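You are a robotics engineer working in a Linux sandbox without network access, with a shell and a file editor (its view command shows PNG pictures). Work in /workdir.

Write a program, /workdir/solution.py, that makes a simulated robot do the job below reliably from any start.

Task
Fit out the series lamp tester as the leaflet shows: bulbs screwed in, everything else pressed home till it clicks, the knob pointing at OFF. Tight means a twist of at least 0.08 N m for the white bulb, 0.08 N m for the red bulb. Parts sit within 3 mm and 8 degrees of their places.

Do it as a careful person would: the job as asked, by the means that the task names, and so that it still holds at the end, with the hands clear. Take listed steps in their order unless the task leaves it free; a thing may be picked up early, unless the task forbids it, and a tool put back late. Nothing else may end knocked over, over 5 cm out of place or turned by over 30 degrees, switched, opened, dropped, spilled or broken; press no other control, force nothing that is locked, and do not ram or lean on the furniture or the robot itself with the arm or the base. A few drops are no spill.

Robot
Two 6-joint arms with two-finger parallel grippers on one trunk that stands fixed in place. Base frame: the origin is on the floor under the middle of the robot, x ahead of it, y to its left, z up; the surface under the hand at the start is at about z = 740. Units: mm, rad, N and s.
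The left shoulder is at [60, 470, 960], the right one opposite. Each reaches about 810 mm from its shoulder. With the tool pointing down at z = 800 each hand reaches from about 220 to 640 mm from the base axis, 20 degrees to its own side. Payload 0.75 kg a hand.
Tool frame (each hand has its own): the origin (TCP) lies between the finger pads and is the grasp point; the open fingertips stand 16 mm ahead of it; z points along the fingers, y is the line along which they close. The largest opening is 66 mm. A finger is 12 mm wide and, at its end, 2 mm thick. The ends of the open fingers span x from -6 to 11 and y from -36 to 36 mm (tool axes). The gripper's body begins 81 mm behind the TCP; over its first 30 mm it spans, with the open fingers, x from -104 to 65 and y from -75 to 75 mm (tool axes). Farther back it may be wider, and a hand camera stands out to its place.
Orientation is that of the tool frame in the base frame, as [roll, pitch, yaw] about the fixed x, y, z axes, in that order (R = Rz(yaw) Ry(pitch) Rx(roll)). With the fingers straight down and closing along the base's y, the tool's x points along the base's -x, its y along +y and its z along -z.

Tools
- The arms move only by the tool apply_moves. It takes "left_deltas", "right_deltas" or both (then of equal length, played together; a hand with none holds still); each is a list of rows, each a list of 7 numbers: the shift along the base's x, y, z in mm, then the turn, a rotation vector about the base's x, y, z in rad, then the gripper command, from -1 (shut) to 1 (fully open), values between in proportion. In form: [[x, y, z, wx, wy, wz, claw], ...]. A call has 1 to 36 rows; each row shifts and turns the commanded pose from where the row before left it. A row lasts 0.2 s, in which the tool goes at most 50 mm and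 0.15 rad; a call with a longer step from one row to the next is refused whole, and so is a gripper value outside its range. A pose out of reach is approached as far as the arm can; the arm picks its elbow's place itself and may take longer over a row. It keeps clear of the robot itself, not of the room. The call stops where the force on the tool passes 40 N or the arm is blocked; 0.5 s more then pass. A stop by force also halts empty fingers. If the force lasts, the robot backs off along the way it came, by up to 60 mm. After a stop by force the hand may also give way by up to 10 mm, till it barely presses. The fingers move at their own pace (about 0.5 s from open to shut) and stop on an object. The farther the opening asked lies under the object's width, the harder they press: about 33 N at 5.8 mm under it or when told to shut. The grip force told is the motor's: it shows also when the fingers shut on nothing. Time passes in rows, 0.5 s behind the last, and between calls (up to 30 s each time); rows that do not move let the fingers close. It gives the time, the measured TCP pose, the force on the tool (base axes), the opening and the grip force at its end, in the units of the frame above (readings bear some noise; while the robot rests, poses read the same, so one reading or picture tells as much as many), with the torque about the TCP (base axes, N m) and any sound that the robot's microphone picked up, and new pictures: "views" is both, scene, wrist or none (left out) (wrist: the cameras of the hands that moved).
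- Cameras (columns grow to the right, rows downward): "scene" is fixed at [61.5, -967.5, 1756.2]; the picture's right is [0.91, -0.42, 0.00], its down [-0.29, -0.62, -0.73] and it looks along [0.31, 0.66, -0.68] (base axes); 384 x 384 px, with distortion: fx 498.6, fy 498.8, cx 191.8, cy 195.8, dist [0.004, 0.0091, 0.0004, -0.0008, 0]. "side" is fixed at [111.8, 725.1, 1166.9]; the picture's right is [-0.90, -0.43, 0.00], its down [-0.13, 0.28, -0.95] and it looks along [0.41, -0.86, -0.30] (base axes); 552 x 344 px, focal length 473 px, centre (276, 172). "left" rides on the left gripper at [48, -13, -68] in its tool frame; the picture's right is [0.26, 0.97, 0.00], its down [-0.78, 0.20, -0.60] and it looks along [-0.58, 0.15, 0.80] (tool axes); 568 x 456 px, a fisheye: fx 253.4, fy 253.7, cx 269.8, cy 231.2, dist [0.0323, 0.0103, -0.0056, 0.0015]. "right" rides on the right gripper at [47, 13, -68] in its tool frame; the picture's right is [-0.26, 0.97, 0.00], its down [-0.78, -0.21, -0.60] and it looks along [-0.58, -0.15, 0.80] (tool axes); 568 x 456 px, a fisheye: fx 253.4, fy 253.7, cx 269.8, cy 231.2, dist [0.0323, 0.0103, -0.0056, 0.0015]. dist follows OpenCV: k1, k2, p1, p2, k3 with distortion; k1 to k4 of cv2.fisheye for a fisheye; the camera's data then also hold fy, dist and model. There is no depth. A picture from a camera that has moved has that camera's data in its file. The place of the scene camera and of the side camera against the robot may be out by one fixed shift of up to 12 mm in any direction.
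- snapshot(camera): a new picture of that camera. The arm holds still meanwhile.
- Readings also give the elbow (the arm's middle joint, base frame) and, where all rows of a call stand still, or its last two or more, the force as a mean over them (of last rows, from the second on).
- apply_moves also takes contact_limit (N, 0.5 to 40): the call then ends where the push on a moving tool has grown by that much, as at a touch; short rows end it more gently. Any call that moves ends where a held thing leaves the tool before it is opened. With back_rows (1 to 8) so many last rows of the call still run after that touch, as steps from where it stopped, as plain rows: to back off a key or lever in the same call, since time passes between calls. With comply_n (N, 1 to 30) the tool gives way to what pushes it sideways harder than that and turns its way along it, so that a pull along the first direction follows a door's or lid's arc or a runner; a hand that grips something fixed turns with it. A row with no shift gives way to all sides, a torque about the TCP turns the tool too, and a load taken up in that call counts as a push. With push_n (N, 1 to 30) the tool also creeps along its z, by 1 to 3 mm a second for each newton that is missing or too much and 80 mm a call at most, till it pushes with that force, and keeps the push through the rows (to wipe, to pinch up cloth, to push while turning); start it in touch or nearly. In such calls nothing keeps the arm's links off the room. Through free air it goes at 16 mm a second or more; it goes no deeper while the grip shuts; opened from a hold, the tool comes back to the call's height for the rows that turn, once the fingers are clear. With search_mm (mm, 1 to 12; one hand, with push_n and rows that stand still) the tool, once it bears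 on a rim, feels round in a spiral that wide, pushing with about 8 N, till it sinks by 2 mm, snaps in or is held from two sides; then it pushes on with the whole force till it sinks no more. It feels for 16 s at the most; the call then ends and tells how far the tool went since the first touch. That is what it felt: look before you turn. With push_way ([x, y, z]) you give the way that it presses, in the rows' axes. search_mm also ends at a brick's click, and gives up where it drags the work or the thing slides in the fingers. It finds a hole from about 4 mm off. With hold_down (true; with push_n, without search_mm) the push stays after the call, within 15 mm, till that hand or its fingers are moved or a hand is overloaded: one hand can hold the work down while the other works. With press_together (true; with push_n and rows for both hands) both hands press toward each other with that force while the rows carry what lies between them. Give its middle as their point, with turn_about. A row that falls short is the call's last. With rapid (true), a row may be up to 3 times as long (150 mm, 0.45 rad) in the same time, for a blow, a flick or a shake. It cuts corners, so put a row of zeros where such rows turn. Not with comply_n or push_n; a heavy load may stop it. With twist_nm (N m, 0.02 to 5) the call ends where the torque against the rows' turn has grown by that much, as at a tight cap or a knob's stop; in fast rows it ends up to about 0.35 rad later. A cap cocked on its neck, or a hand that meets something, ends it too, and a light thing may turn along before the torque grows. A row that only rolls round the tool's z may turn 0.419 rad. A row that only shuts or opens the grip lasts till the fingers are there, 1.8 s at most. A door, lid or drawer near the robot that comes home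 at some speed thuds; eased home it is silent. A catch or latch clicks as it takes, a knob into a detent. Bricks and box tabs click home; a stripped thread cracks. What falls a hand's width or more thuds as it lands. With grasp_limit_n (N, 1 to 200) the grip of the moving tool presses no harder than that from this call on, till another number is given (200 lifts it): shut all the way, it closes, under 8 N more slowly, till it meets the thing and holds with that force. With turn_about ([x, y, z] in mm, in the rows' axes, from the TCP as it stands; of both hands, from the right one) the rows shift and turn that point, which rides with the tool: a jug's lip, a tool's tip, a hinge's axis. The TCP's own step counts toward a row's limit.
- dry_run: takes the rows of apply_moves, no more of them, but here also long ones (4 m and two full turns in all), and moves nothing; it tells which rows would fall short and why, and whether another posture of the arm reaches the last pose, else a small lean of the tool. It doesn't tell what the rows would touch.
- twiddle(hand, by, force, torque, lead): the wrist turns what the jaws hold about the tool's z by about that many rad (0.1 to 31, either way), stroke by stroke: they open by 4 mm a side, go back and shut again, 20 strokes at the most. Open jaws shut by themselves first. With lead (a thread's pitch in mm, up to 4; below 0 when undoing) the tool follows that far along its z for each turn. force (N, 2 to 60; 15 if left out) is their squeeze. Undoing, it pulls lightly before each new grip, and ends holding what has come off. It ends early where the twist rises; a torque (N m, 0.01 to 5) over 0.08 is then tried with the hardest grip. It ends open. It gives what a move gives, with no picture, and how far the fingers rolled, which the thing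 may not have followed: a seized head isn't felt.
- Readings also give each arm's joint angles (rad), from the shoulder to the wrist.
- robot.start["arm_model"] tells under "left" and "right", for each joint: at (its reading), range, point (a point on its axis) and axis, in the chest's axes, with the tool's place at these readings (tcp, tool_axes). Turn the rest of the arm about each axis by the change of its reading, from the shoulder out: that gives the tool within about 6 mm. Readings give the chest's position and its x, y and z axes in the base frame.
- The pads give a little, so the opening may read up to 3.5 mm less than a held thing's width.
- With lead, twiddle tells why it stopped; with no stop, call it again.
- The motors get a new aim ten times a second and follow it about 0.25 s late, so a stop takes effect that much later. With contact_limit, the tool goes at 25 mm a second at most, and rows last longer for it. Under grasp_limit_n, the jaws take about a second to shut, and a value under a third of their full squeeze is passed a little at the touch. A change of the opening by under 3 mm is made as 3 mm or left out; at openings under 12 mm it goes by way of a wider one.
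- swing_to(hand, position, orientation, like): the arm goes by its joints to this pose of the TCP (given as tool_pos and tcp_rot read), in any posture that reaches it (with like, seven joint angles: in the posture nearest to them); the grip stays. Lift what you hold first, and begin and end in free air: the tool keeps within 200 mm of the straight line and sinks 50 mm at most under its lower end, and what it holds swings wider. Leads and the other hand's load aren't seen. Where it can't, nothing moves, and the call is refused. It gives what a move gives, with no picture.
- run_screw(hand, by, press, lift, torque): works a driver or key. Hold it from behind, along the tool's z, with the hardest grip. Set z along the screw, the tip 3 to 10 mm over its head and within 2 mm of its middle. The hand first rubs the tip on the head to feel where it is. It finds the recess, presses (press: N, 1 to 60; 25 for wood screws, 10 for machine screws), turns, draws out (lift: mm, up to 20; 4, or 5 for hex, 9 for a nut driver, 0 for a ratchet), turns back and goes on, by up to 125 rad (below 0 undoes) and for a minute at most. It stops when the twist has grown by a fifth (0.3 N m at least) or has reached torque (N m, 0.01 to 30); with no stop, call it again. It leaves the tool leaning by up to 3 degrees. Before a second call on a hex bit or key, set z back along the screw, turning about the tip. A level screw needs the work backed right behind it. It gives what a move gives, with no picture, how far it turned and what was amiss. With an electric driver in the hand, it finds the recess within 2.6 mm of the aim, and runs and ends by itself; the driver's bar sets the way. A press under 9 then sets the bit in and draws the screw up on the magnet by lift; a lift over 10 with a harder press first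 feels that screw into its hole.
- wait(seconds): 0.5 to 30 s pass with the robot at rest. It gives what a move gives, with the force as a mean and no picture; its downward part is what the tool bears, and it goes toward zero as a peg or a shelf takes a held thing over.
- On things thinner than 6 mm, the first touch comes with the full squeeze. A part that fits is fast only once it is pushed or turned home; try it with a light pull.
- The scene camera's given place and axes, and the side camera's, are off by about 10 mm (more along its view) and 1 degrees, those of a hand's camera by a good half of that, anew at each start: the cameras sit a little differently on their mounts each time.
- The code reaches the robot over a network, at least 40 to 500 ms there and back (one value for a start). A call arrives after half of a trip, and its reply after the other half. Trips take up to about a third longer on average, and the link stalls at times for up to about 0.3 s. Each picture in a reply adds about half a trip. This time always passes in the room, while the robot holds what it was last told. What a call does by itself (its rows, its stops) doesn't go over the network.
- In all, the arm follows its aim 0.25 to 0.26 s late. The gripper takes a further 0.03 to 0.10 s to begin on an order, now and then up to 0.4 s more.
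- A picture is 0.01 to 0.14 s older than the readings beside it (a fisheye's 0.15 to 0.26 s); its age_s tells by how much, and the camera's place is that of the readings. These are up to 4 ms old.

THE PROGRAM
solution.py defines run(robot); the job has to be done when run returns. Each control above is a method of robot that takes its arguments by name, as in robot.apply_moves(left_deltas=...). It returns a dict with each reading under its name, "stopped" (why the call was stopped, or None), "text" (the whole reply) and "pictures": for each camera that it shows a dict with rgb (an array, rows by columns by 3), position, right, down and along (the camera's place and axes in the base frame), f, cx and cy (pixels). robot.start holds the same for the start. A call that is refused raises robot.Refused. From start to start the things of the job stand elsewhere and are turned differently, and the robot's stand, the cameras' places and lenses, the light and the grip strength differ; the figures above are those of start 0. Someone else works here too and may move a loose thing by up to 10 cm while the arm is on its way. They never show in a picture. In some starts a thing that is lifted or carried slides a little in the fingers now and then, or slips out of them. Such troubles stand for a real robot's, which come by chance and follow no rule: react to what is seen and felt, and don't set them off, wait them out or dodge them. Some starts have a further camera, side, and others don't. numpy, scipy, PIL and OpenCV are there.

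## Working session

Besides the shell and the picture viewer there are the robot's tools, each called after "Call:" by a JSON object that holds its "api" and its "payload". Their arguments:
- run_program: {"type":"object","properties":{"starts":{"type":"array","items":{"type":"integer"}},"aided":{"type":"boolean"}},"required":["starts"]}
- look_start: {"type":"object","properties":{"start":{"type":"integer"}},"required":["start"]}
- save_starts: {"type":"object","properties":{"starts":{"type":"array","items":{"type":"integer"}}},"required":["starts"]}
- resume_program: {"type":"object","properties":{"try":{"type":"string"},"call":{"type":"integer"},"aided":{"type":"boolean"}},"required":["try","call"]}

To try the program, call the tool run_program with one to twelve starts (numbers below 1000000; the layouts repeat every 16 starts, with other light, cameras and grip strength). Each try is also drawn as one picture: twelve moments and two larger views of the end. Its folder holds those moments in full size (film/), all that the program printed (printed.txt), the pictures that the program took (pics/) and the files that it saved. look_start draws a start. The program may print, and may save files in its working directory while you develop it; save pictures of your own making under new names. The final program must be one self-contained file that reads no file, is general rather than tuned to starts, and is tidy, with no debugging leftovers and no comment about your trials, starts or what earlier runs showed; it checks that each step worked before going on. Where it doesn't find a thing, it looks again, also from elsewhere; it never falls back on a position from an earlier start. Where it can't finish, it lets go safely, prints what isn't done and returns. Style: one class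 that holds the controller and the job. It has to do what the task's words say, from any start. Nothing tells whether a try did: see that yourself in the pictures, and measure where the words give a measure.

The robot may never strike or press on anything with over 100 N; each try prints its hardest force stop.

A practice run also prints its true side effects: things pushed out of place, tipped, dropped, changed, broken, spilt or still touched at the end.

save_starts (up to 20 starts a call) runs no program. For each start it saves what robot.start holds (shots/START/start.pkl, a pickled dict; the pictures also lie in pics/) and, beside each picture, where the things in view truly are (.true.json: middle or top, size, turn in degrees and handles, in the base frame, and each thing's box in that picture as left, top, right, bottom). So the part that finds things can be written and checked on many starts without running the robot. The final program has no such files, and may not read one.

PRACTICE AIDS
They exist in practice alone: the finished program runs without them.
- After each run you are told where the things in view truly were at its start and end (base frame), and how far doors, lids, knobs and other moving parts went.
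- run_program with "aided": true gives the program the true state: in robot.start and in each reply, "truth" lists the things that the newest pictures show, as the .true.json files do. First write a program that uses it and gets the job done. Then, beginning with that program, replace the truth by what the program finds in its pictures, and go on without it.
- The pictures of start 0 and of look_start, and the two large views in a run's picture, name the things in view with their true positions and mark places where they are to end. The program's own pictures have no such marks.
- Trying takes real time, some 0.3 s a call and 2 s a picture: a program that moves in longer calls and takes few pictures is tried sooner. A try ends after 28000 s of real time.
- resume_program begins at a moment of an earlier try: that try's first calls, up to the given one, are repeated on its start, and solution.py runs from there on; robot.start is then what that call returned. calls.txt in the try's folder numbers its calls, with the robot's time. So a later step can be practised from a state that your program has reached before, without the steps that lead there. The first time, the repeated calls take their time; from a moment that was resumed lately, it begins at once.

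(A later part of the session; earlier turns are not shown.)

```bash
cd /workdir; ls runs/002_start0 runs/002_start0/pics | head -70 | tr '\n' ' '; cut -c1-400 runs/002_start0/printed.txt | grep -v '^snap' | head -90; head -5 runs/002_start0/calls.txt | cut -c1-300
```

```text
runs/002_start0: calls.txt film film.png log.pkl pics printed.txt solution.py  runs/002_start0/pics: 000_left.json 000_left.png 000_right.json 000_right.png 000_scene.json 000_scene.png 000_side.json 000_side.png 002_left.json 002_left.png 007_right.json 007_right.png 009_right.json 009_right.png 012_right.json 012_right.png 014_right.json 014_right.png 017_right.json 017_right.png 019_right.json 019_right.png 021_right.json 021_right.png 024_right.json 024_right.png 026_right.json 026_right.png 028_right.json 028_right.png 031_left.json 031_left.png 033_left.json 033_left.png 035_left.json 035_left.png 038_left.json 038_left.png 040_left.json 040_left.png 042_left.json 042_left.png ['Refused', 'start']
left [330, 330, 1000] err [-0.1 -1.4  3.6] [-0.5  0.4  0. ] None 2.6 0.8
time_s: 2.6
left_tool_pos: [329.9, 328.6, 1003.6]
left_tcp_rot: [-3.133, -0.007, -3.141]
left_contact_force: [3.7, -2.3, 0.8]
left_mean force: [2.81, -1.81, 0.59]
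left_ft_torque: [0.04, 0.05, 0.03]
left_finger_gap: 66.0
left_gripper_force: 0.0
left_joint angles: [0.475, -0.157, 0.0, 1.937, 0.012, 1.365, 0.471]
left_elbow: [71.0, 465.0, 1266.0]
right_tool_pos: [312.5, -166.3, 1106.4]
right_tcp_rot: [-3.126, -0.012, -3.136]
right_contact_force: [-1.0, -0.9, -0.7]
right_mean force: [-1.1, -1.41, -1.11]
right_ft_torque: [0.02, 0.01, -0.02]
right_finger_gap: 66.0
right_gripper_force: 0.0
right_joint angles: [0.878, 0.154, 0.0, 1.22, 0.0, 1.789, 0.873]
right_elbow: [127.1, -388.9, 1247.0]
left joints allow a turn about the tool's z of: [3.491, -2.443]
chest position: [0.1, 0.1, 960.2]
chest axes: [[1.0, 0.0, 0.0], [0.0, 1.0, 0.0], [0.0, 0.0, 1.0]]
['stopped', 'text', 'time_s', 'left_tool_pos', 'left_tcp_rot', 'left_contact_force', 'left_mean force', 'left_ft_torque', 'left_finger_gap', 'left_gripper_force', 'left_joint angles', 'left_elbow', 'right_tool_pos', 'right_tcp_rot', 'right_contact_force', 'right_mean force', 'right_ft_torque', 'right_finger_gap', 'right_gripper_force', 'right_joint angles', 'right_elbow', "left joints allow a turn
['stopped', 'text', 'taken', 'truth', 'pictures']
taken
left [ 329.9  328.6 1003.6] err [-0.1  0.1 -0.1] [0. 0. 0.] None 4.0 0.4
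left [ 329.8  328.7 1003.5] err [-0.1  0.1  0. ] [0. 0. 0.] None 5.2 0.4
right [560, -150, 980] err [-5.9 -0.7 -4.9] [0.5 1.2 0.5] None 8.2 1.1
right [640, -120, 930] err [-1.   0.6 -4.8] [-0.4 -0.   0.5] None 10.1 0.5
right [660, -100, 900] err [ 0.9  0.  -0.1] [ 0.4 -0.  -0.5] None 11.6 0.6
right [560, -150, 900] err [ 1.1  0.6 -7.8] [-0.4  0.6  0.1] None 13.6 0.5
right [480, -150, 860] err [ 1.9 -4.9  4.4] [-0.4 -0.6  0.1] None 15.3 0.5
right [480, -150, 830] err [-3.6  2.4 11. ] [-0.1 -0.9  0.2] None 17.2 0.6
right [480, -330, 860] err [ 1.6  1.  -5.1] [-0.1  0.8 -0.9] None 19.8 0.7
right [580, -380, 840] err [-2.2  1.3  3.9] [ 0.5 -0.4  0.4] None 21.7 0.6
right [400, -380, 900] err [ 4.7 -3.4  0.1] [0.3 0.1 0.2] None 24.2 0.8
right [400, -380, 900] err [ 0.1 -0.3  0.2] [-0.2  0.1 -0.3] None 25.6 0.4
left [560, 100, 980] err [ 0.   5.5 -7.4] [ 0.4  0.4 -0.2] None 28.9 1.0
left [660, 20, 920] err [-2.4 -6.  -6.8] [-0.3  0.  -0.5] None 31.2 0.7
left [560, 40, 880] err [ -2.8   9.1 -16.6] [1.7 1.6 0.5] None 33.2 0.6
left [480, 40, 860] err [ 5.2 -3.9 26.8] [-0.8 -2.4 -0.2] None 34.9 0.5
left [520, 200, 860] err [ -1.7  -1.9 -10. ] [ 0.6  0.4 -0. ] None 37.2 0.6
left [380, 120, 840] err [1.2 2.2 3.6] [ 0.1 -0.1  0.2] None 39.6 0.7
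left hand would fall short: row 1 (row 1: joint 2 at its end (1 is at the shoulder); short by 150.0 mm and 0.0 rad; no clear posture reaches the last pose from here)
[{'name': 'white bulb', 'centre': [590.0, 219.0, 769.0], 'size': [45.0, 45.0, 74.0], 'yaw': 25.0, 'tilt': 78, 'foot_top_z': [735.0, 802.0]}, {'name': 'red bulb', 'centre': [674.0, 241.0, 768.0], 'size': [45.0, 45.0, 74.0], 'yaw': 176.0, 'tilt': 78, 'foot_top_z': [733.0, 802.0]}, {'name': 'china fuse carrier', 'centre': [670.0, -437.0, 757.0], 'size': [22.0, 56.0, 34.0], 'yaw': -90.0, 'tilt': 103, 
1 2.6 s apply_moves
2 2.7 s snapshot
3 4.0 s apply_moves
4 5.2 s apply_moves
5 8.2 s apply_moves
```

View /workdir/runs/002_start0/film.png

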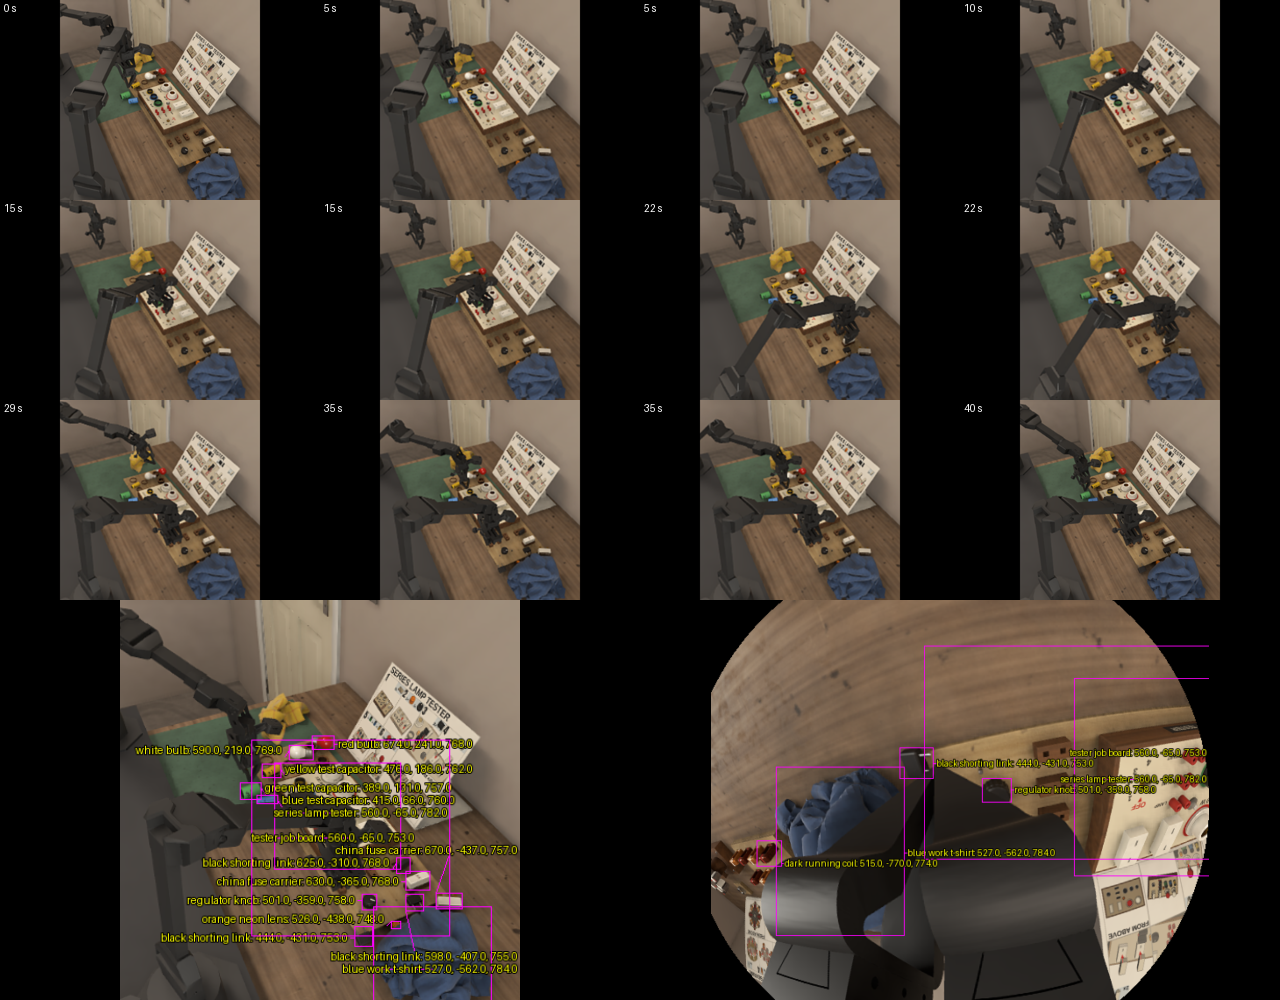

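```bash
cd /workdir; cat > mon.py <<'E'
import cv2,numpy as np,sys
def mon(ims,out,cols=2,s=1.0,rot=False,labels=None):
    o=[]
    for i,im in enumerate(ims):
        lab=labels[i] if labels else None
        if isinstance(im,str): lab=lab or im.split('/')[-1]; im=cv2.imread(im)
        if rot: im=im[::-1,::-1]
        im=cv2.resize(np.ascontiguousarray(im),None,fx=s,fy=s,interpolation=cv2.INTER_CUBIC if s>=1 else cv2.INTER_AREA)
        if lab: cv2.putText(im,str(lab),(3,14),0,0.5,(0,255,255),1)
        o.append(im)
    H=max(i.shape[0] for i in o);W=max(i.shape[1] for i in o)
    o=[cv2.copyMakeBorder(i,0,H-i.shape[0],0,W-i.shape[1],0) for i in o]
    while len(o)%cols: o.append(o[0]*0)
    cv2.imwrite(out,np.vstack([np.hstack(o[i:i+cols]) for i in range(0,len(o),cols)]))
if __name__=='__main__':
    mon(sys.argv[3:],'v/a.png',int(sys.argv[1]),float(sys.argv[2]),True)
E
P=runs/002_start0/pics; python3 mon.py 2 1.4 $P/009_right.png $P/012_right.png $P/033_left.png $P/035_left.png
```

```text
(no output)
```

View /workdir/v/a.png

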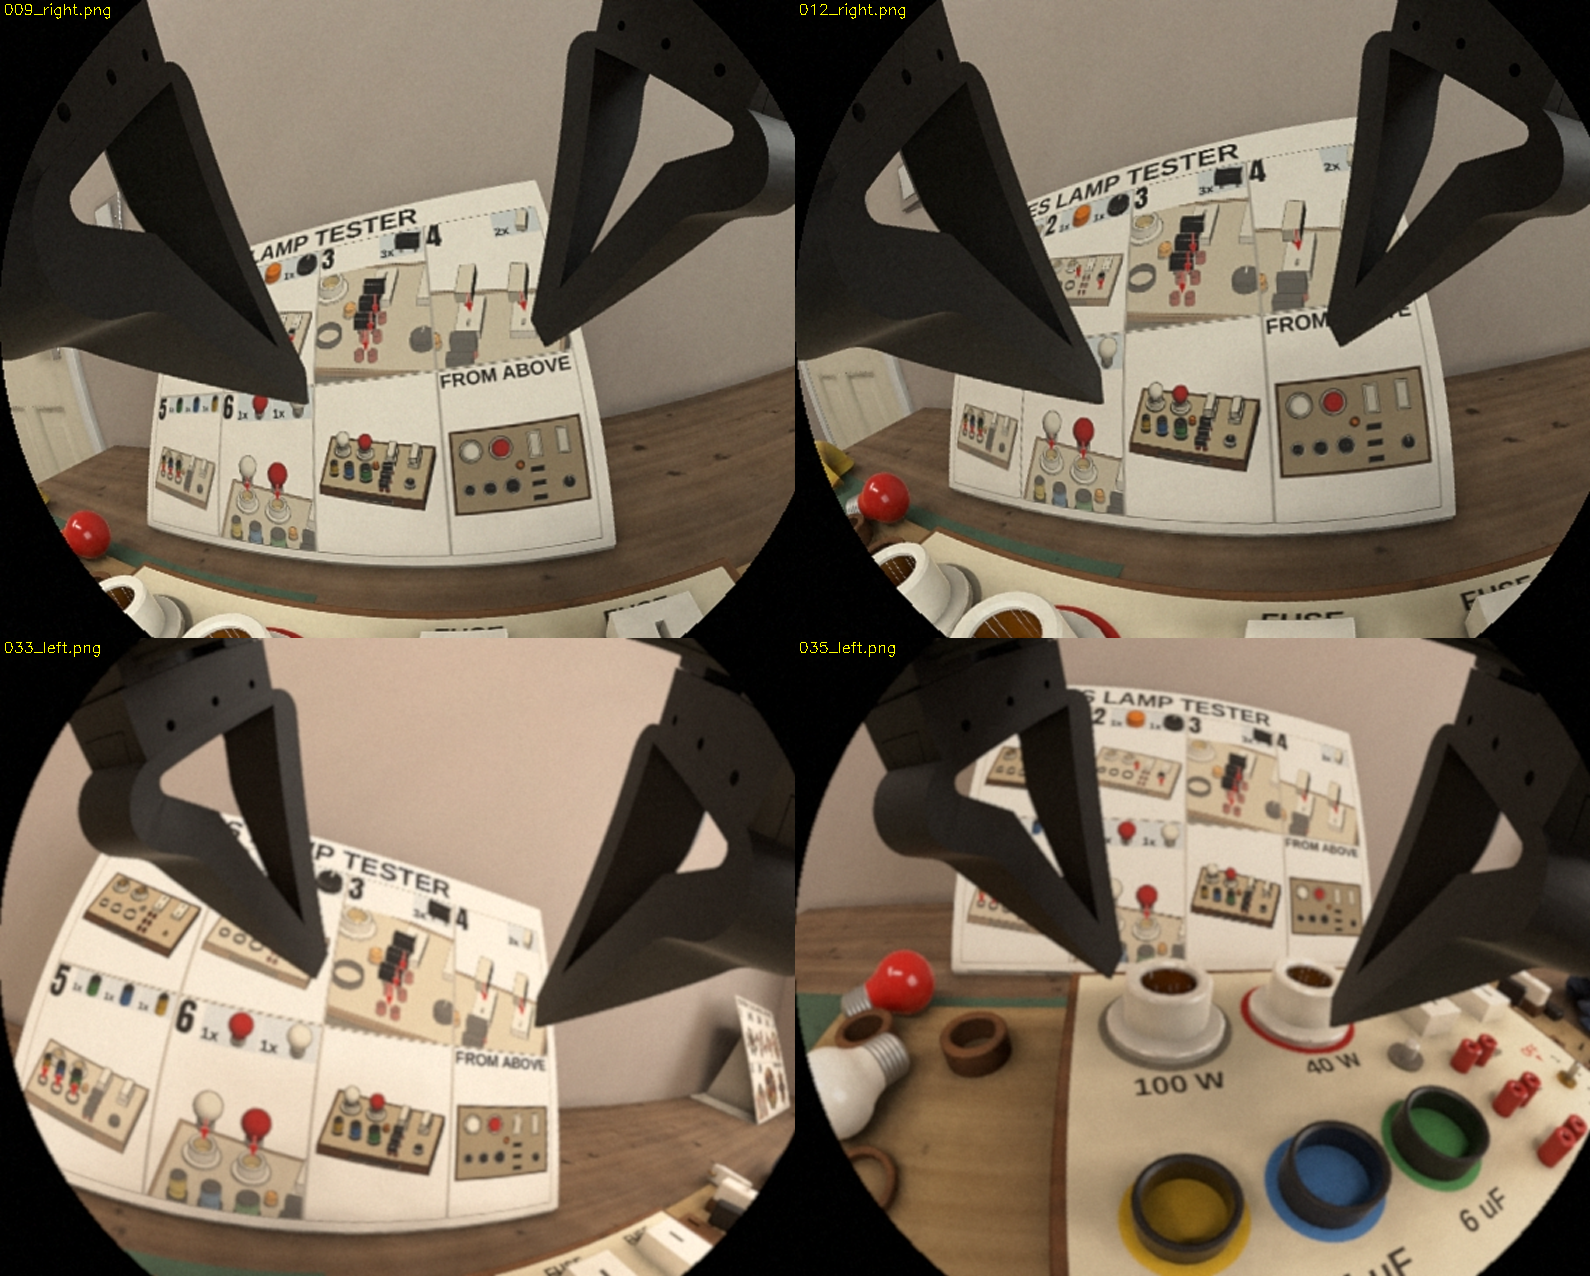

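```bash
cd /workdir; P=runs/002_start0/pics; python3 mon.py 2 1.4 $P/014_right.png $P/019_right.png $P/021_right.png $P/024_right.png
```

```text
(no output)
```

View /workdir/v/a.png

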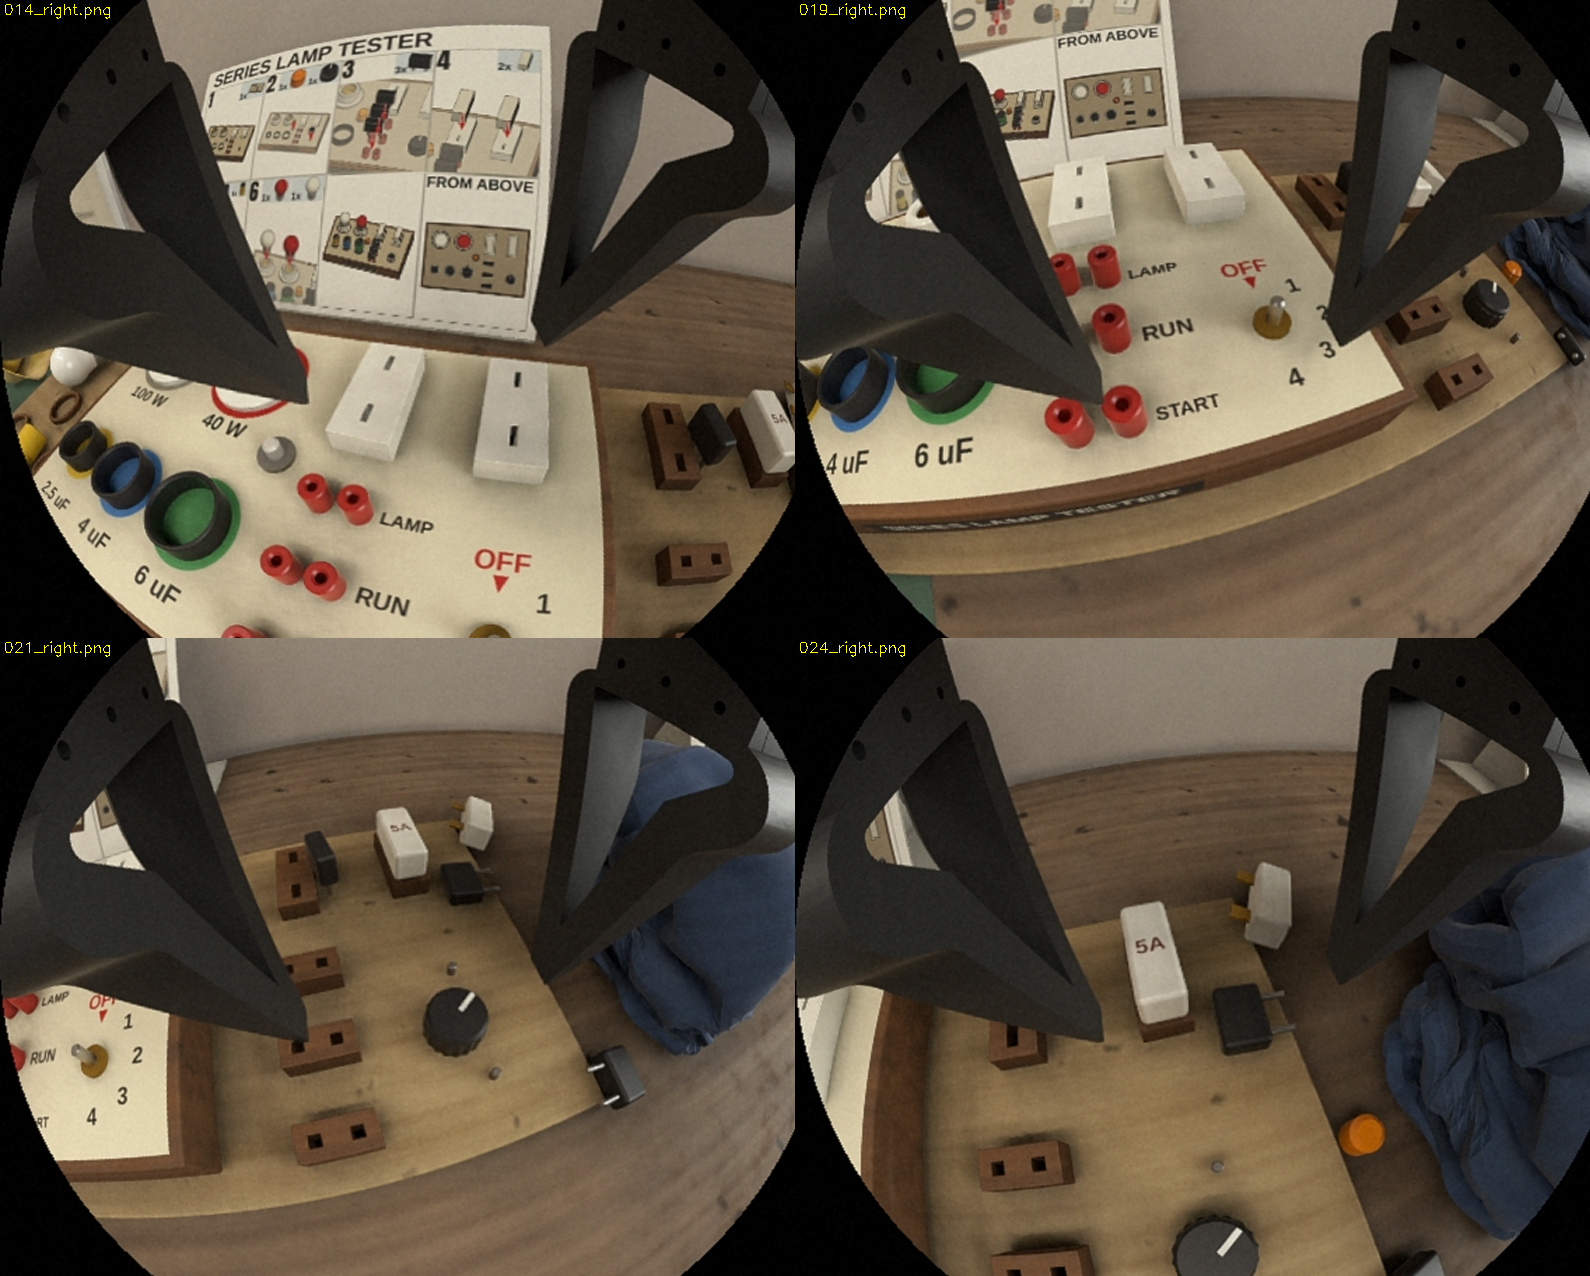

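```bash
cd /workdir; grep snap runs/002_start0/printed.txt | tr '\n' ' '; mkdir -p src; cat > src/a_kin.py <<'E'
import time

import cv2
import numpy as np
from scipy import ndimage
from scipy.spatial.transform import Rotation

# ---------------------------------------------------------------- geometry

EX, EY, EZ = np.eye(3)


def unit(v):
    v = np.asarray(v, float)
    return v / np.maximum(np.linalg.norm(v, axis=-1, keepdims=True), 1e-12)


def turn(w):
    """Rotation matrix of a rotation vector."""
    return cv2.Rodrigues(np.asarray(w, float))[0]


def rotvec(R):
    return Rotation.from_matrix(R[:3, :3]).as_rotvec()


def pose(R=None, p=None):
    T = np.eye(4)
    if R is not None:
        T[:3, :3] = R
    if p is not None:
        T[:3, 3] = p
    return T


def inv(T):
    return pose(T[:3, :3].T, -T[:3, :3].T @ T[:3, 3])


def apply(T, pts):
    return np.asarray(pts, float) @ T[:3, :3].T + T[:3, 3]


def shifted(T, d):
    return pose(T[:3, :3], T[:3, 3] + d)


def nudged(T, x):
    """T shifted by x[:3] and turned about its origin by x[3:], in its parent's axes."""
    return pose(turn(x[3:]) @ T[:3, :3], T[:3, 3] + x[:3])


def difference(A, B):
    """The nudge that takes B to A."""
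    return np.r_[A[:3, 3] - B[:3, 3], rotvec(A[:3, :3] @ B[:3, :3].T)]


def turned_about(T, point, w):
    R = turn(w)
    return pose(R @ T[:3, :3], point + R @ (T[:3, 3] - point))


def frame(z, x_hint):
    """Axes with the given z, and x as near to the hint as possible."""
    z = unit(z)
    x = np.asarray(x_hint, float) - z * np.dot(x_hint, z)
    if np.linalg.norm(x) < 1e-6:
        x = np.cross(z, EY if abs(z[1]) < 0.9 else EX)
    x = unit(x)
    return np.c_[x, np.cross(z, x), z]


def angle_between(a, b):
    return float(np.arccos(np.clip(np.dot(unit(a), unit(b)), -1, 1)))


def rot_y(a):
    c, s = np.cos(a), np.sin(a)
    return np.array([[c, 0, s], [0, 1, 0], [-s, 0, c]])


def rot_z(a):
    c, s = np.cos(a), np.sin(a)
    return np.array([[c, -s, 0], [s, c, 0], [0, 0, 1]])


def wrap(a):
    return (a + np.pi) % (2 * np.pi) - np.pi


class Chain:
    """Kinematics of one arm: waist, shoulder, elbow and a three-axis wrist."""

    JOINTS = [0, 1, 3, 4, 5, 6]
    UPPER, BEND, FORE, HAND = np.hypot(300.0, 60.0), np.arctan2(60.0, 300.0), 300.0, 199.75

    def __init__(self, model, chest):
        self.shoulder = np.array(model["point"][1]) + chest
        self.sign = np.sign(model["axis"][0][2])
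        self.low, self.high = np.array(model["range"])[self.JOINTS].T

    def links(self, q):
        """Elbow, wrist, tool pose and the six joint axes."""
        s = self.sign
        R1 = rot_z(s * q[0])
        a = q[1] + self.BEND
        elbow = self.shoulder + self.UPPER * (R1 @ [np.sin(a), 0, np.cos(a)])
        R3 = R1 @ rot_y(q[1] + q[2])
        wrist = elbow + self.FORE * R3[:, 2]
        R4 = R3 @ rot_z(s * q[3])
        R = R4 @ rot_y(q[4]) @ rot_z(s * q[5])
        axes = np.array([s * EZ, R1[:, 1], R1[:, 1], s * R3[:, 2], R4[:, 1], s * R[:, 2]])
        return elbow, wrist, pose(R, wrist + self.HAND * R[:, 2]), axes

    def forward(self, q):
        return self.links(q)[2]

    def jacobian(self, q):
        elbow, wrist, T, axes = self.links(q)
        pivots = np.array([self.shoulder, self.shoulder, elbow, wrist, wrist, wrist])
        return np.r_[np.cross(axes, T[:3, 3] - pivots).T, axes.T]

    def solutions(self, T):
        """Both wrist postures that give the pose, joint limits aside."""
        s = self.sign
        w = T[:3, 3] - self.HAND * T[:3, 2] - self.shoulder
        r, d2 = np.hypot(w[0], w[1]), w @ w
        c = (d2 - self.UPPER ** 2 - self.FORE ** 2) / (2 * self.UPPER * self.FORE)
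        if abs(c) >= 1:
            return []
        bend = np.arccos(c)
        upper = np.arctan2(r, w[2]) - np.arctan2(self.FORE * np.sin(bend), self.UPPER + self.FORE * c)
        az = np.arctan2(w[1], w[0])
        M = (rot_z(az) @ rot_y(upper + bend)).T @ T[:3, :3]
        a, b, g = np.arctan2(M[1, 2], M[0, 2]), np.arccos(np.clip(M[2, 2], -1, 1)), np.arctan2(M[2, 1], -M[2, 0])
        arm = [s * az, upper - self.BEND, bend + self.BEND]
        return [np.array(arm + [s * a, b, s * g]), np.array(arm + [s * wrap(a + np.pi), -b, s * wrap(g + np.pi)])]

    def nearest(self, T, like):
        """The posture for the pose that continues from `like`, or None."""
        found = [like + wrap(q - like) for q in self.solutions(T)]
        return min(found, key=lambda q: np.abs(q - like).sum(), default=None)

    def margin(self, q):
        return min((q - self.low).min(), (self.high - q).min())
E
cat > t1.py <<'E'
exec(open('src/a_kin.py').read())
import pickle
log=pickle.load(open('runs/002_start0/log.pkl','rb'))
s=log[0][1]
for h in ('left','right'):
    ch=Chain(s['arm_model'][h],np.array([0,0,960.]))
    for tag,r in log:
        if tag[0]=='go' and tag[1]==h:
            q=np.array(r[h+'_joint angles'])[ch.JOINTS]
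            T=pose(Rotation.from_euler('xyz',r[h+'_tcp_rot']).as_matrix(),r[h+'_tool_pos'])
            d=difference(T,ch.forward(q)); print(h,d[:3].round(1),(d[3:]*1000).round(1),((ch.nearest(T,q)-q)*1000).round(1),r['chest position'],r['chest axes'][0])
E
python3 t1.py; python3 -c "
import pickle
for s in range(16):
    d=pickle.load(open(f'shots/{s}/start.pkl','rb')); p=d['pictures']
    print(s,d['chest position'],d['arm_model']['left']['point'][1],[(p[c]['f'],p[c]['cx'],p[c]['cy'],p[c]['dist'][0],p[c]['rgb'].shape[:2]) for c in ('left','right')][:1+(s<2)], 'side' in p)
"
```

```text
snap 2.0 snap 0.9 snap 0.7 snap 0.9 snap 1.2 snap 1.4 snap 1.2 snap 1.0 snap 1.2 snap 1.0 snap 1.0 snap 1.5 snap 1.1 snap 1.0 snap 1.1 snap 0.9 snap 0.9 left [-0.4  0.2 -0.1] [ 0.3 -1.4  2.2] [ 0.5 -2.1  2.4 -0.9 -1.4  2.8] [0.1, 0.1, 960.2] [1.0, 0.0, 0.0]
left [-0.5  0.3 -0.2] [ 0.3 -1.4  2.2] [ 0.3 -2.5  3.1 -0.9 -1.7  2.7] [0.1, 0.1, 960.2] [1.0, 0.0, 0.0]
left [-0.6  0.4 -0.2] [ 0.3 -1.4  2.2] [ 0.2 -2.9  3.6 -0.9 -1.7  2.5] [0.1, 0.1, 960.2] [1.0, 0.0, 0.0]
left [-0.   0.5  0.4] [-1.7  0.   1.6] [-0.8 -2.   2.3  0.4 -1.1  1.4] [0.1, 0.1, 960.2] [1.0, 0.0, 0.0]
left [-0.2  0.2  0.4] [-1.3  0.3  1.6] [ 0.1 -9.4 17.7 -2.2 -8.5  4.5] [0.1, 0.1, 960.2] [1.0, 0.0, 0.0]
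left [-0.4  0.3 -0. ] [-1.   0.6  2.3] [ 0.1 -2.3  4.4 -0.4 -2.   3.1] [0.1, 0.1, 960.2] [1.0, 0.0, 0.0]
left [0.2 0.6 0.9] [-0.9 -1.   2. ] [-0.7 -3.4  3.7 -0.4 -1.5  1.5] [0.1, 0.1, 960.2] [1.0, 0.0, 0.0]
left [ 0.1  0.4 -0.2] [ 0.1 -1.2  0.8] [-0.5 -1.   2.8 -0.8 -2.7  0.6] [0.1, 0.1, 960.2] [1.0, 0.0, 0.0]
left [-0.3  0.4 -0.2] [ 0.8 -0.3 -0.5] [ 0.2 -1.   2.7 -0.9 -1.3  0.2] [0.1, 0.1, 960.2] [1.0, 0.0, 0.0]
right [-0.1 -0.5  0.6] [ 0.5 -1.1 -1.2] [-0.4 -2.   1.7 -1.5 -0.7  1.8] [0.1, 0.1, 960.2] [1.0, 0.0, 0.0]
right [-0.  -0.7  0.4] [-0.8 -0.8 -1.7] [-0.3 -1.8  2.2 -4.3  0.2  4.1] [0.1, 0.1, 960.2] [1.0, 0.0, 0.0]
right [ 0.1 -0.2  0.8] [-0.2 -1.7 -2.6] [ 0.5 -1.7  1.1 -5.4 -0.2  6. ] [0.1, 0.1, 960.2] [1.0, 0.0, 0.0]
right [-0.1 -0.3 -0.1] [ 1.3  1.  -0.7] [-0.9 -0.8  1.7  2.  -0.8 -0.7] [0.1, 0.1, 960.2] [1.0, 0.0, 0.0]
right [-0.1 -0.2  0.3] [ 1.3 -0.3 -0.9] [-0.5 -1.7  2.   0.8 -1.4  0.2] [0.1, 0.1, 960.2] [1.0, 0.0, 0.0]
right [-0.1 -0.5  0.3] [-0.7 -1.9 -2. ] [ 0.  -2.4  3.4 -1.9 -2.   2.7] [0.1, 0.1, 960.2] [1.0, 0.0, 0.0]
right [-0.1  0.2  0.3] [ 1.  -1.4 -0.1] [ 0.3 -1.5  1.2  0.6 -1.4  0.2] [0.1, 0.1, 960.2] [1.0, 0.0, 0.0]
right [-0.2  0.1  0.1] [-0.8 -1.9 -0.3] [ 0.7 -1.9  3.4 -1.2 -3.2  1.4] [0.1, 0.1, 960.2] [1.0, 0.0, 0.0]
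right [-0.3 -0.2 -0.2] [-0.4  1.1  0.1] [-0.2  0.1  0.7 -0.2  0.5 -0.2] [0.1, 0.1, 960.2] [1.0, 0.0, 0.0]
right [-0.3 -0.3 -0.2] [-0.5  0.4 -0.1] [-0.5 -0.4  1.3 -0.4 -0.4 -0.2] [0.1, 0.1, 960.2] [1.0, 0.0, 0.0]
0 [0.1, 0.1, 960.2] [60.0, 470.0, 0.0] [(253.4, 269.8, 231.2, np.float64(0.0323), (456, 568)), (253.4, 269.8, 231.2, np.float64(0.0323), (456, 568))] True
1 [-0.1, -0.0, 959.9] [60.0, 470.0, 0.0] [(253.4, 269.8, 231.2, np.float64(0.0323), (456, 568)), (253.4, 269.8, 231.2, np.float64(0.0323), (456, 568))] True
2 [-0.0, 0.0, 960.1] [60.0, 470.0, 0.0] [(253.4, 269.8, 231.2, np.float64(0.0323), (456, 568))] True
3 [-0.0, -0.1, 960.1] [60.0, 470.0, 0.0] [(253.4, 269.8, 231.2, np.float64(0.0323), (456, 568))] True
4 [0.0, -0.1, 960.0] [60.0, 470.0, 0.0] [(253.4, 269.8, 231.2, np.float64(0.0323), (456, 568))] True
5 [0.3, -0.0, 960.0] [60.0, 470.0, 0.0] [(253.4, 269.8, 231.2, np.float64(0.0323), (456, 568))] True
6 [-0.0, -0.0, 960.0] [60.0, 470.0, 0.0] [(253.4, 269.8, 231.2, np.float64(0.0323), (456, 568))] True
7 [0.1, -0.1, 959.9] [60.0, 470.0, 0.0] [(253.4, 269.8, 231.2, np.float64(0.0323), (456, 568))] True
8 [0.0, -0.2, 960.0] [60.0, 470.0, 0.0] [(253.4, 269.8, 231.2, np.float64(0.0323), (456, 568))] True
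9 [0.1, 0.2, 960.3] [60.0, 470.0, 0.0] [(253.4, 269.8, 231.2, np.float64(0.0323), (456, 568))] True
10 [-0.1, -0.0, 960.1] [60.0, 470.0, 0.0] [(253.4, 269.8, 231.2, np.float64(0.0323), (456, 568))] True
11 [-0.2, -0.1, 960.0] [60.0, 470.0, 0.0] [(253.4, 269.8, 231.2, np.float64(0.0323), (456, 568))] True
12 [0.1, -0.2, 960.1] [60.0, 470.0, 0.0] [(253.4, 269.8, 231.2, np.float64(0.0323), (456, 568))] True
13 [-0.1, 0.1, 960.1] [60.0, 470.0, 0.0] [(253.4, 269.8, 231.2, np.float64(0.0323), (456, 568))] True
14 [-0.2, -0.0, 960.0] [60.0, 470.0, 0.0] [(253.4, 269.8, 231.2, np.float64(0.0323), (456, 568))] True
15 [-0.1, -0.0, 960.1] [60.0, 470.0, 0.0] [(253.4, 269.8, 231.2, np.float64(0.0323), (456, 568))] True
```

```bash
cd /workdir; cat > explore_lib.py <<'E'
import pickle
class Rig:
    def __init__(s,robot):
        s.robot=robot; s.r=robot.start; s.log=[('start',dict(robot.start))]
        s.ch={h:Chain(robot.start['arm_model'][h],np.array([0,0,960.])) for h in('left','right')}
        s.cmd={h:s.read(h) for h in s.ch}; s.q={h:s.joints(h) for h in s.ch}; s.g={h:1 for h in s.ch}
    def read(s,h): return pose(Rotation.from_euler('xyz',s.r[h+'_tcp_rot']).as_matrix(),s.r[h+'_tool_pos'])
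    def joints(s,h):
        q=np.array(s.r[h+'_joint angles'])[Chain.JOINTS]; p=s.ch[h].nearest(s.read(h),q); return q if p is None else p
    def send(s,h,Ts,g=None,still=0,**kw):
        if g is not None: s.g[h]=g
        rows=[]
        for T in Ts:
            rows.append([*map(float,difference(T,s.cmd[h])),s.g[h]]); s.cmd[h]=T
        rows+=[[0,0,0,0,0,0,s.g[h]]]*still
        for i in range(0,len(rows),36):
            s.r=s.robot.apply_moves(**{h+'_deltas':rows[i:i+36]},**kw)
            if s.r['stopped']: print('STOP',s.r['stopped'])
        q=s.ch[h].nearest(s.cmd[h],s.q[h])
        if q is not None: s.q[h]=q
        s.log.append(('move',h,s.cmd[h],s.q[h],s.g[h],{k:v for k,v in s.r.items() if k not in('truth',)}))
    def goq(s,h,q,g=None,still=0,speed=1):
        q0=s.q[h]; n=1
        while True:
            Ts=[s.ch[h].forward(q0+(q-q0)*k/n) for k in range(n+1)]
            D=np.array([difference(b,a) for a,b in zip(Ts,Ts[1:])])
            if np.linalg.norm(D[:,:3],axis=1).max()<35*speed and np.linalg.norm(D[:,3:],axis=1).max()<0.13*speed and np.abs(q-q0).max()/n<0.2: break
            n+=1
        s.q[h]=q; s.send(h,Ts[1:],g,still)
    def ik(s,h,T):
        c=[q for q in s.ch[h].solutions(T) if s.ch[h].margin(q)>0.06 and q[4]>0.15 and q[2]>0.4]
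        return c[0] if c else None
    def snap(s,c):
        r=s.robot.snapshot(camera=c); s.log.append(('snap',c,r['pictures'][c],{k:v for k,v in s.r.items() if k not in('truth','pictures','text')},r.get('truth'))); return r['pictures'][c]
    def save(s): pickle.dump(s.log,open('log.pkl','wb'))
def ori(az,tilt,roll=0):
    return rot_z(np.radians(az))@rot_y(np.pi-np.radians(tilt))@rot_z(np.radians(roll))
HULL=np.array([[x,y,z] for x,y,z in [(0,36,16),(0,-36,16),(-104,25,-90),(-104,-25,-90),(-104,25,-130),(-104,-25,-130),(65,25,-60),(65,-25,-60),(30,75,-81),(30,-75,-81),(-30,75,-81),(-30,-75,-81)]],float)
E
cat > exp2.py <<'E'
def run(robot):
    R=Rig(robot); rng=np.random.default_rng(1)
    tc=[t for t in robot.start['truth'] if t['name']=='series lamp tester']
    c=np.array(tc[0]['centre']) if tc else np.array([510,85,782.])
    park={h:R.ik(h,pose(ori(0,0),[330,s*400,1050])) for h,s in(('left',1),('right',-1))}
    def clear(h,q,z=832):
        P=apply(R.ch[h].forward(q),HULL); return P[:,2].min()>z and (P[:,0]-(c[0]+135+(P[:,2]-740)*0.4)).max()<0 and P[:,0].min()>240
    for h in park: R.goq(h,park[h])
    for h,sg in(('right',-1),('left',1)):
        n=0
        while n<26:
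            p=c+[rng.uniform(-190,70),rng.uniform(-200,200)+sg*60,rng.choice([rng.uniform(70,110),rng.uniform(70,220)])]
            az=np.degrees(np.arctan2(p[1]-sg*470,p[0]-60))+rng.uniform(-70,70)
            tilt=rng.uniform(0,50); T=pose(ori(az,tilt,rng.uniform(-180,180)),p); q=R.ik(h,T)
            if q is None or not clear(h,q): continue
            cam=apply(T,[47,0,-68]); al=T[:3,:3]@[-.58,0,.8]
            if angle_between(al,c-cam)>0.6: continue
            if not all(clear(h,R.q[h]+(q-R.q[h])*t) for t in np.linspace(0,1,15)):
                up=R.ik(h,pose(ori(0,0),[380,sg*150,1000]))
                if not all(clear(h,R.q[h]+(up-R.q[h])*t,825) and clear(h,q+(up-q)*t) for t in np.linspace(0,1,15)): continue
                R.goq(h,up)
            R.goq(h,q,g=[1,1,1,0.3,-0.3][n%5],still=2); R.snap(h); n+=1
            if n in(5,15):
                q0=q.copy()
                for k in list(range(1,9))+list(range(7,-9,-1))+list(range(-7,1)):
                    R.goq(h,q0+k*np.array([.002,-.002,-.003,.003,.003,.003]))
                    if k in(8,-8): R.snap(h)
        R.goq(h,R.ik(h,pose(ori(0,0),[380,sg*150,1020]))); R.goq(h,park[h],g=1)
    R.save()
E
cat src/a_kin.py explore_lib.py exp2.py > solution.py
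```

```text
(no output)
```

Call:
{"api": "run_program", "payload": {"starts": [0,1], "aided": true}}

```text
start 0: the program ran to its end; ended at 331 s after 249 calls; force stops 0; side effects: none; picture: runs/003_start0/film.png
truly, at the start (base frame, mm): white bulb middle [590.0, 219.0, 769.0], turned 25.0 degrees; red bulb middle [674.0, 241.0, 768.0], turned 176.0 degrees; china fuse carrier middle [670.0, -437.0, 757.0], turned -90.0 degrees; china fuse carrier middle [630.0, -365.0, 768.0], turned -90.0 degrees; yellow test capacitor middle [476.0, 186.0, 762.0], turned -76.0 degrees; blue test capacitor middle [415.0, 66.0, 760.0], turned 128.0 degrees; green test capacitor middle [389.0, 131.0, 757.0], turned 4.0 degrees; black shorting link middle [625.0, -310.0, 768.0], turned 12.0 degrees; black shorting link middle [444.0, -431.0, 753.0], turned -1.0 degrees; black shorting link middle [598.0, -407.0, 755.0], turned 175.0 degrees; regulator knob middle [501.0, -359.0, 758.0], turned -144.0 degrees; orange neon lens middle [526.0, -438.0, 748.0], turned 96.0 degrees; series lamp tester middle [560.0, -65.0, 782.0], turned -90.0 degrees; tester job board middle [560.0, -65.0, 753.0], turned -90.0 degrees
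truly, at the end (base frame, mm): white bulb middle [590.0, 219.0, 769.0], turned 25.0 degrees; red bulb middle [674.0, 241.0, 768.0], turned 176.0 degrees; china fuse carrier middle [670.0, -437.0, 757.0], turned -90.0 degrees; china fuse carrier middle [630.0, -365.0, 768.0], turned -90.0 degrees; yellow test capacitor middle [476.0, 186.0, 762.0], turned -76.0 degrees; blue test capacitor middle [415.0, 66.0, 760.0], turned 128.0 degrees; green test capacitor middle [389.0, 131.0, 757.0], turned 4.0 degrees; black shorting link middle [625.0, -310.0, 768.0], turned 12.0 degrees; black shorting link middle [444.0, -431.0, 753.0], turned -1.0 degrees; black shorting link middle [598.0, -407.0, 755.0], turned 175.0 degrees; regulator knob middle [501.0, -359.0, 758.0], turned -144.0 degrees; orange neon lens middle [526.0, -438.0, 748.0], turned 96.0 degrees; blue work t-shirt middle [527.0, -562.0, 784.0], its own corners (two of the hem, then the upper outer ends) [[434.0, -570.0, 743.0], [537.0, -544.0, 742.0], [446.0, -687.0, 752.0], [459.0, -503.0, 741.0]], the middle of its top edge [636.0, -593.0, 744.0], 12% lying open; yellow duster middle [622.0, 456.0, 764.0], its own corners [[674.0, 423.0, 741.0], [706.0, 523.0, 747.0], [615.0, 536.0, 770.0], [549.0, 311.0, 749.0]], 21% lying open

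start 1: the program ran to its end; ended at 377 s after 252 calls; force stops 0; side effects: none; picture: runs/003_start1/film.png
truly, at the start (base frame, mm): white bulb middle [721.0, 347.0, 760.0], turned -145.0 degrees; red bulb middle [729.0, 464.0, 760.0], turned 144.0 degrees; china fuse carrier middle [588.0, -275.0, 760.0], turned -105.0 degrees; china fuse carrier middle [575.0, -181.0, 760.0], turned 70.0 degrees; yellow test capacitor middle [362.0, 228.0, 752.0], turned 73.0 degrees; blue test capacitor middle [328.0, 353.0, 755.0], turned -57.0 degrees; green test capacitor middle [509.0, 438.0, 766.0], turned 57.0 degrees; black shorting link middle [469.0, -187.0, 755.0], turned -25.0 degrees; black shorting link middle [517.0, -240.0, 755.0], turned -160.0 degrees; black shorting link middle [653.0, -157.0, 746.0], turned 16.0 degrees; regulator knob middle [422.0, -264.0, 758.0], turned -64.0 degrees; orange neon lens middle [420.0, -220.0, 757.0], turned -90.0 degrees; series lamp tester middle [510.0, 85.0, 782.0], turned -90.0 degrees; tester job board middle [510.0, 85.0, 753.0], turned -90.0 degrees; blue work t-shirt middle [477.0, -412.0, 784.0], its own corners (two of the hem, then the upper outer ends) [[383.0, -420.0, 743.0], [487.0, -394.0, 742.0], [396.0, -537.0, 752.0], [409.0, -353.0, 741.0]], the middle of its top edge [586.0, -444.0, 744.0], 12% lying open
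truly, at the end (base frame, mm): white bulb middle [721.0, 347.0, 760.0], turned -145.0 degrees; red bulb middle [729.0, 464.0, 760.0], turned 144.0 degrees; china fuse carrier middle [588.0, -275.0, 760.0], turned -105.0 degrees; china fuse carrier middle [575.0, -181.0, 760.0], turned 70.0 degrees; yellow test capacitor middle [362.0, 228.0, 752.0], turned 73.0 degrees; blue test capacitor middle [328.0, 353.0, 755.0], turned -57.0 degrees; green test capacitor middle [509.0, 438.0, 766.0], turned 57.0 degrees; black shorting link middle [469.0, -187.0, 755.0], turned -25.0 degrees; black shorting link middle [517.0, -240.0, 755.0], turned -160.0 degrees; black shorting link middle [653.0, -157.0, 746.0], turned 16.0 degrees; regulator knob middle [422.0, -264.0, 758.0], turned -64.0 degrees; orange neon lens middle [420.0, -220.0, 757.0], turned -90.0 degrees; blue work t-shirt middle [477.0, -412.0, 784.0], its own corners (two of the hem, then the upper outer ends) [[383.0, -420.0, 743.0], [487.0, -394.0, 742.0], [396.0, -537.0, 752.0], [409.0, -353.0, 741.0]], the middle of its top edge [586.0, -444.0, 744.0], 12% lying open; dark running coil middle [465.0, -620.0, 774.0], turned 0.0 degrees; bright starting coil middle [535.0, -620.0, 774.0], turned 0.0 degrees; yellow duster middle [572.0, 606.0, 764.0], its own corners [[624.0, 573.0, 741.0], [656.0, 673.0, 747.0], [565.0, 686.0, 770.0], [499.0, 461.0, 749.0]], 21% lying open
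```

```bash
cd /workdir; cat > t2.py <<'E'
exec(open('src/a_kin.py').read())
import pickle
np.set_printoptions(suppress=True,linewidth=200)
for run,which in(('003_start0',(0,2)),('003_start1',(1,))):
    log=pickle.load(open(f'runs/{run}/log.pkl','rb')); s=log[0][1]
    ch={h:Chain(s['arm_model'][h],np.array([0,0,960.])) for h in('left','right')}
    M=[e for e in log if e[0]=='move']
    small=[i for i in range(1,len(M)) if M[i][1]==M[i-1][1] and abs(abs(M[i][3][0]-M[i-1][3][0])-.002)<1e-5]
    st=[i for i in small if i-1 not in small]
    for w in which:
        i0=st[w]; q0=M[i0-1][3]; print(run,M[i0][1],q0.round(2))
        for i in range(i0-1,i0+32,2):
            _,h,T,q,g,r=M[i]
            Tr=pose(Rotation.from_euler('xyz',r[h+'_tcp_rot']).as_matrix(),r[h+'_tool_pos'])
            print(round((q-q0)[0]*500),((ch[h].nearest(Tr,q)-q0)*1000).round(1),r[h+'_contact_force'])
E
python3 t2.py
```

```text
003_start0 right [0.89 0.52 1.41 0.1  1.02 1.22]
0 [  3.5  -0.2  18.4 -12.9  -9.5  11.9] [3.3, 2.9, 0.5]
2 [ 3.2 -0.7 20.4 -6.1 -5.9 13.4] [1.5, 0.4, -1.3]
4 [ 7.2 -1.  16.5 -0.7  7.2 19.6] [0.1, 0.2, -1.9]
6 [11.8 -1.8 12.5  2.2  7.4 23.4] [0.3, 0.6, -1.9]
8 [14.1 -3.6  6.2 11.2 12.8 26.2] [0.7, 0.1, -2.1]
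6 [14.2 -4.5  5.4  8.   6.1 28.1] [2.7, 2.8, -1.3]
4 [14.6 -5.   6.1 -0.6  5.6 27.4] [2.2, 4.0, 0.3]
2 [12.4 -6.1 11.  -0.5 -2.3 24.4] [2.3, 3.1, 1.3]
0 [ 10.8  -5.3  23.9 -10.7  -9.4  16.5] [0.2, 0.1, -0.2]
-2 [  3.2  -6.7  27.6 -12.  -16.2   9.8] [0.6, 0.9, 0.9]
-4 [ -1.8  -4.1  28.5 -15.6 -18.5  -5.4] [0.2, -0.5, 1.4]
-6 [ -3.3  -3.8  31.6 -22.2 -19.9  -4.5] [0.0, 0.8, 1.5]
-8 [ -9.8   2.5  36.3 -26.3 -26.9 -12.1] [0.1, 0.6, 1.9]
-6 [ -9.3   2.8  41.9 -31.8 -24.9 -11.3] [-0.9, -2.2, 0.5]
-4 [ -9.2   2.3  42.4 -21.6 -21.7  -6. ] [-0.3, -0.2, -1.3]
-2 [ -2.1   1.9  35.4 -20.9 -13.1   3.7] [-2.1, -1.4, -1.2]
0 [ -0.6   1.2  31.2 -10.  -10.1   3.3] [-1.2, -1.7, -1.3]
003_start0 left [ 0.84  0.24  1.57 -0.35  1.24 -0.23]
0 [-13.3  17.  -17.4  26.7  17.4 -22.2] [3.4, -3.3, 0.0]
2 [-12.2  14.9 -17.2  34.7  26.4 -25.6] [1.1, -2.3, -1.1]
4 [ -7.5   9.4 -17.6  38.1  29.6 -24.6] [0.3, -1.0, -2.4]
6 [ -3.1   6.2 -23.3  45.2  36.1 -13.1] [0.3, 1.4, -2.2]
8 [ -0.9   1.1 -28.6  51.2  38.9 -13. ] [0.7, 0.5, -2.3]
6 [ -1.    1.2 -30.1  49.   36.6 -13. ] [0.5, 0.3, -1.0]
4 [ -1.1   0.3 -30.6  44.7  34.2 -16.7] [1.8, -1.0, 0.7]
2 [ -4.5   0.  -24.   42.3  26.7 -20.6] [0.8, -1.4, 1.2]
0 [ -9.2   0.6 -21.3  35.3  20.  -30.2] [-0.2, -0.4, 1.7]
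-2 [-11.4  -0.7 -12.9  28.9  13.7 -33.3] [-1.0, -0.1, 0.8]
-4 [-16.3   4.1  -6.6  20.9   7.4 -45. ] [-0.5, 0.2, 1.3]
-6 [-18.1   8.5  -1.6  12.    2.8 -43.3] [-0.5, -0.1, 1.3]
-8 [-24.    9.9   7.8  12.9  -8.8 -55.3] [0.7, -0.2, 1.0]
-6 [-24.2   9.9   8.   14.7  -0.1 -53.5] [-1.2, 2.0, -0.4]
-4 [-22.5   9.7   4.4  14.7   9.9 -48.6] [-1.6, 3.3, -0.7]
-2 [-20.    9.9  -2.   21.8  13.6 -41.5] [-1.6, 1.8, -1.4]
0 [-16.3   9.9  -3.9  28.4  16.7 -39.1] [-0.8, 1.7, -2.8]
003_start1 right [ 1.03  0.83  0.84 -0.28  1.01  2.02]
0 [  0.6   7.8   1.1 -23.5  14.   12.6] [-5.2, -7.2, -0.9]
2 [  5.2   8.6  -7.4 -23.6  18.4  20.5] [-2.9, -4.2, -0.2]
4 [  9.4   7.4 -13.8 -17.6  29.7  22.5] [-2.2, -6.8, -1.2]
6 [ 13.9   7.7 -30.4 -12.1  34.   35.2] [1.7, 1.0, 0.8]
8 [ 17.1   6.4 -29.8  -5.2  42.1  38.5] [-1.3, -2.8, -1.2]
6 [ 16.9   7.1 -35.7  -0.6  39.3  33.8] [1.2, 3.0, 0.1]
4 [ 17.3   7.2 -32.7 -13.5  37.2  30. ] [0.3, -1.7, 0.8]
2 [ 15.    9.7 -15.5 -15.1  16.6  24.2] [2.4, 4.8, 0.7]
0 [ 11.6   8.4  -6.1 -24.2  13.9  18.9] [-1.1, -2.6, -0.2]
-2 [  9.6  10.4  -7.  -30.6   9.4  16.1] [0.2, 1.8, 2.2]
-4 [  4.3  18.8   3.9 -31.4  10.3   8.5] [-3.5, -6.0, -1.2]
-6 [ -2.   19.   10.6 -33.6  -7.7  -2.4] [0.6, 2.6, 2.1]
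-8 [ -3.1  19.8  14.2 -45.2  -9.9  -1.3] [1.2, 1.3, 1.4]
-6 [ -3.7  21.5  16.6 -43.2 -10.5  -2.8] [2.1, 4.0, 0.9]
-4 [ -3.4  22.5  13.8 -33.6   1.1  -3.1] [-2.7, -4.5, -1.1]
-2 [ -3.3  20.2   8.8 -29.5   5.1  -0.6] [-2.9, -4.2, -0.9]
0 [  0.9  21.4  -0.9 -26.5  14.    8.7] [-2.9, -5.3, -1.5]
```

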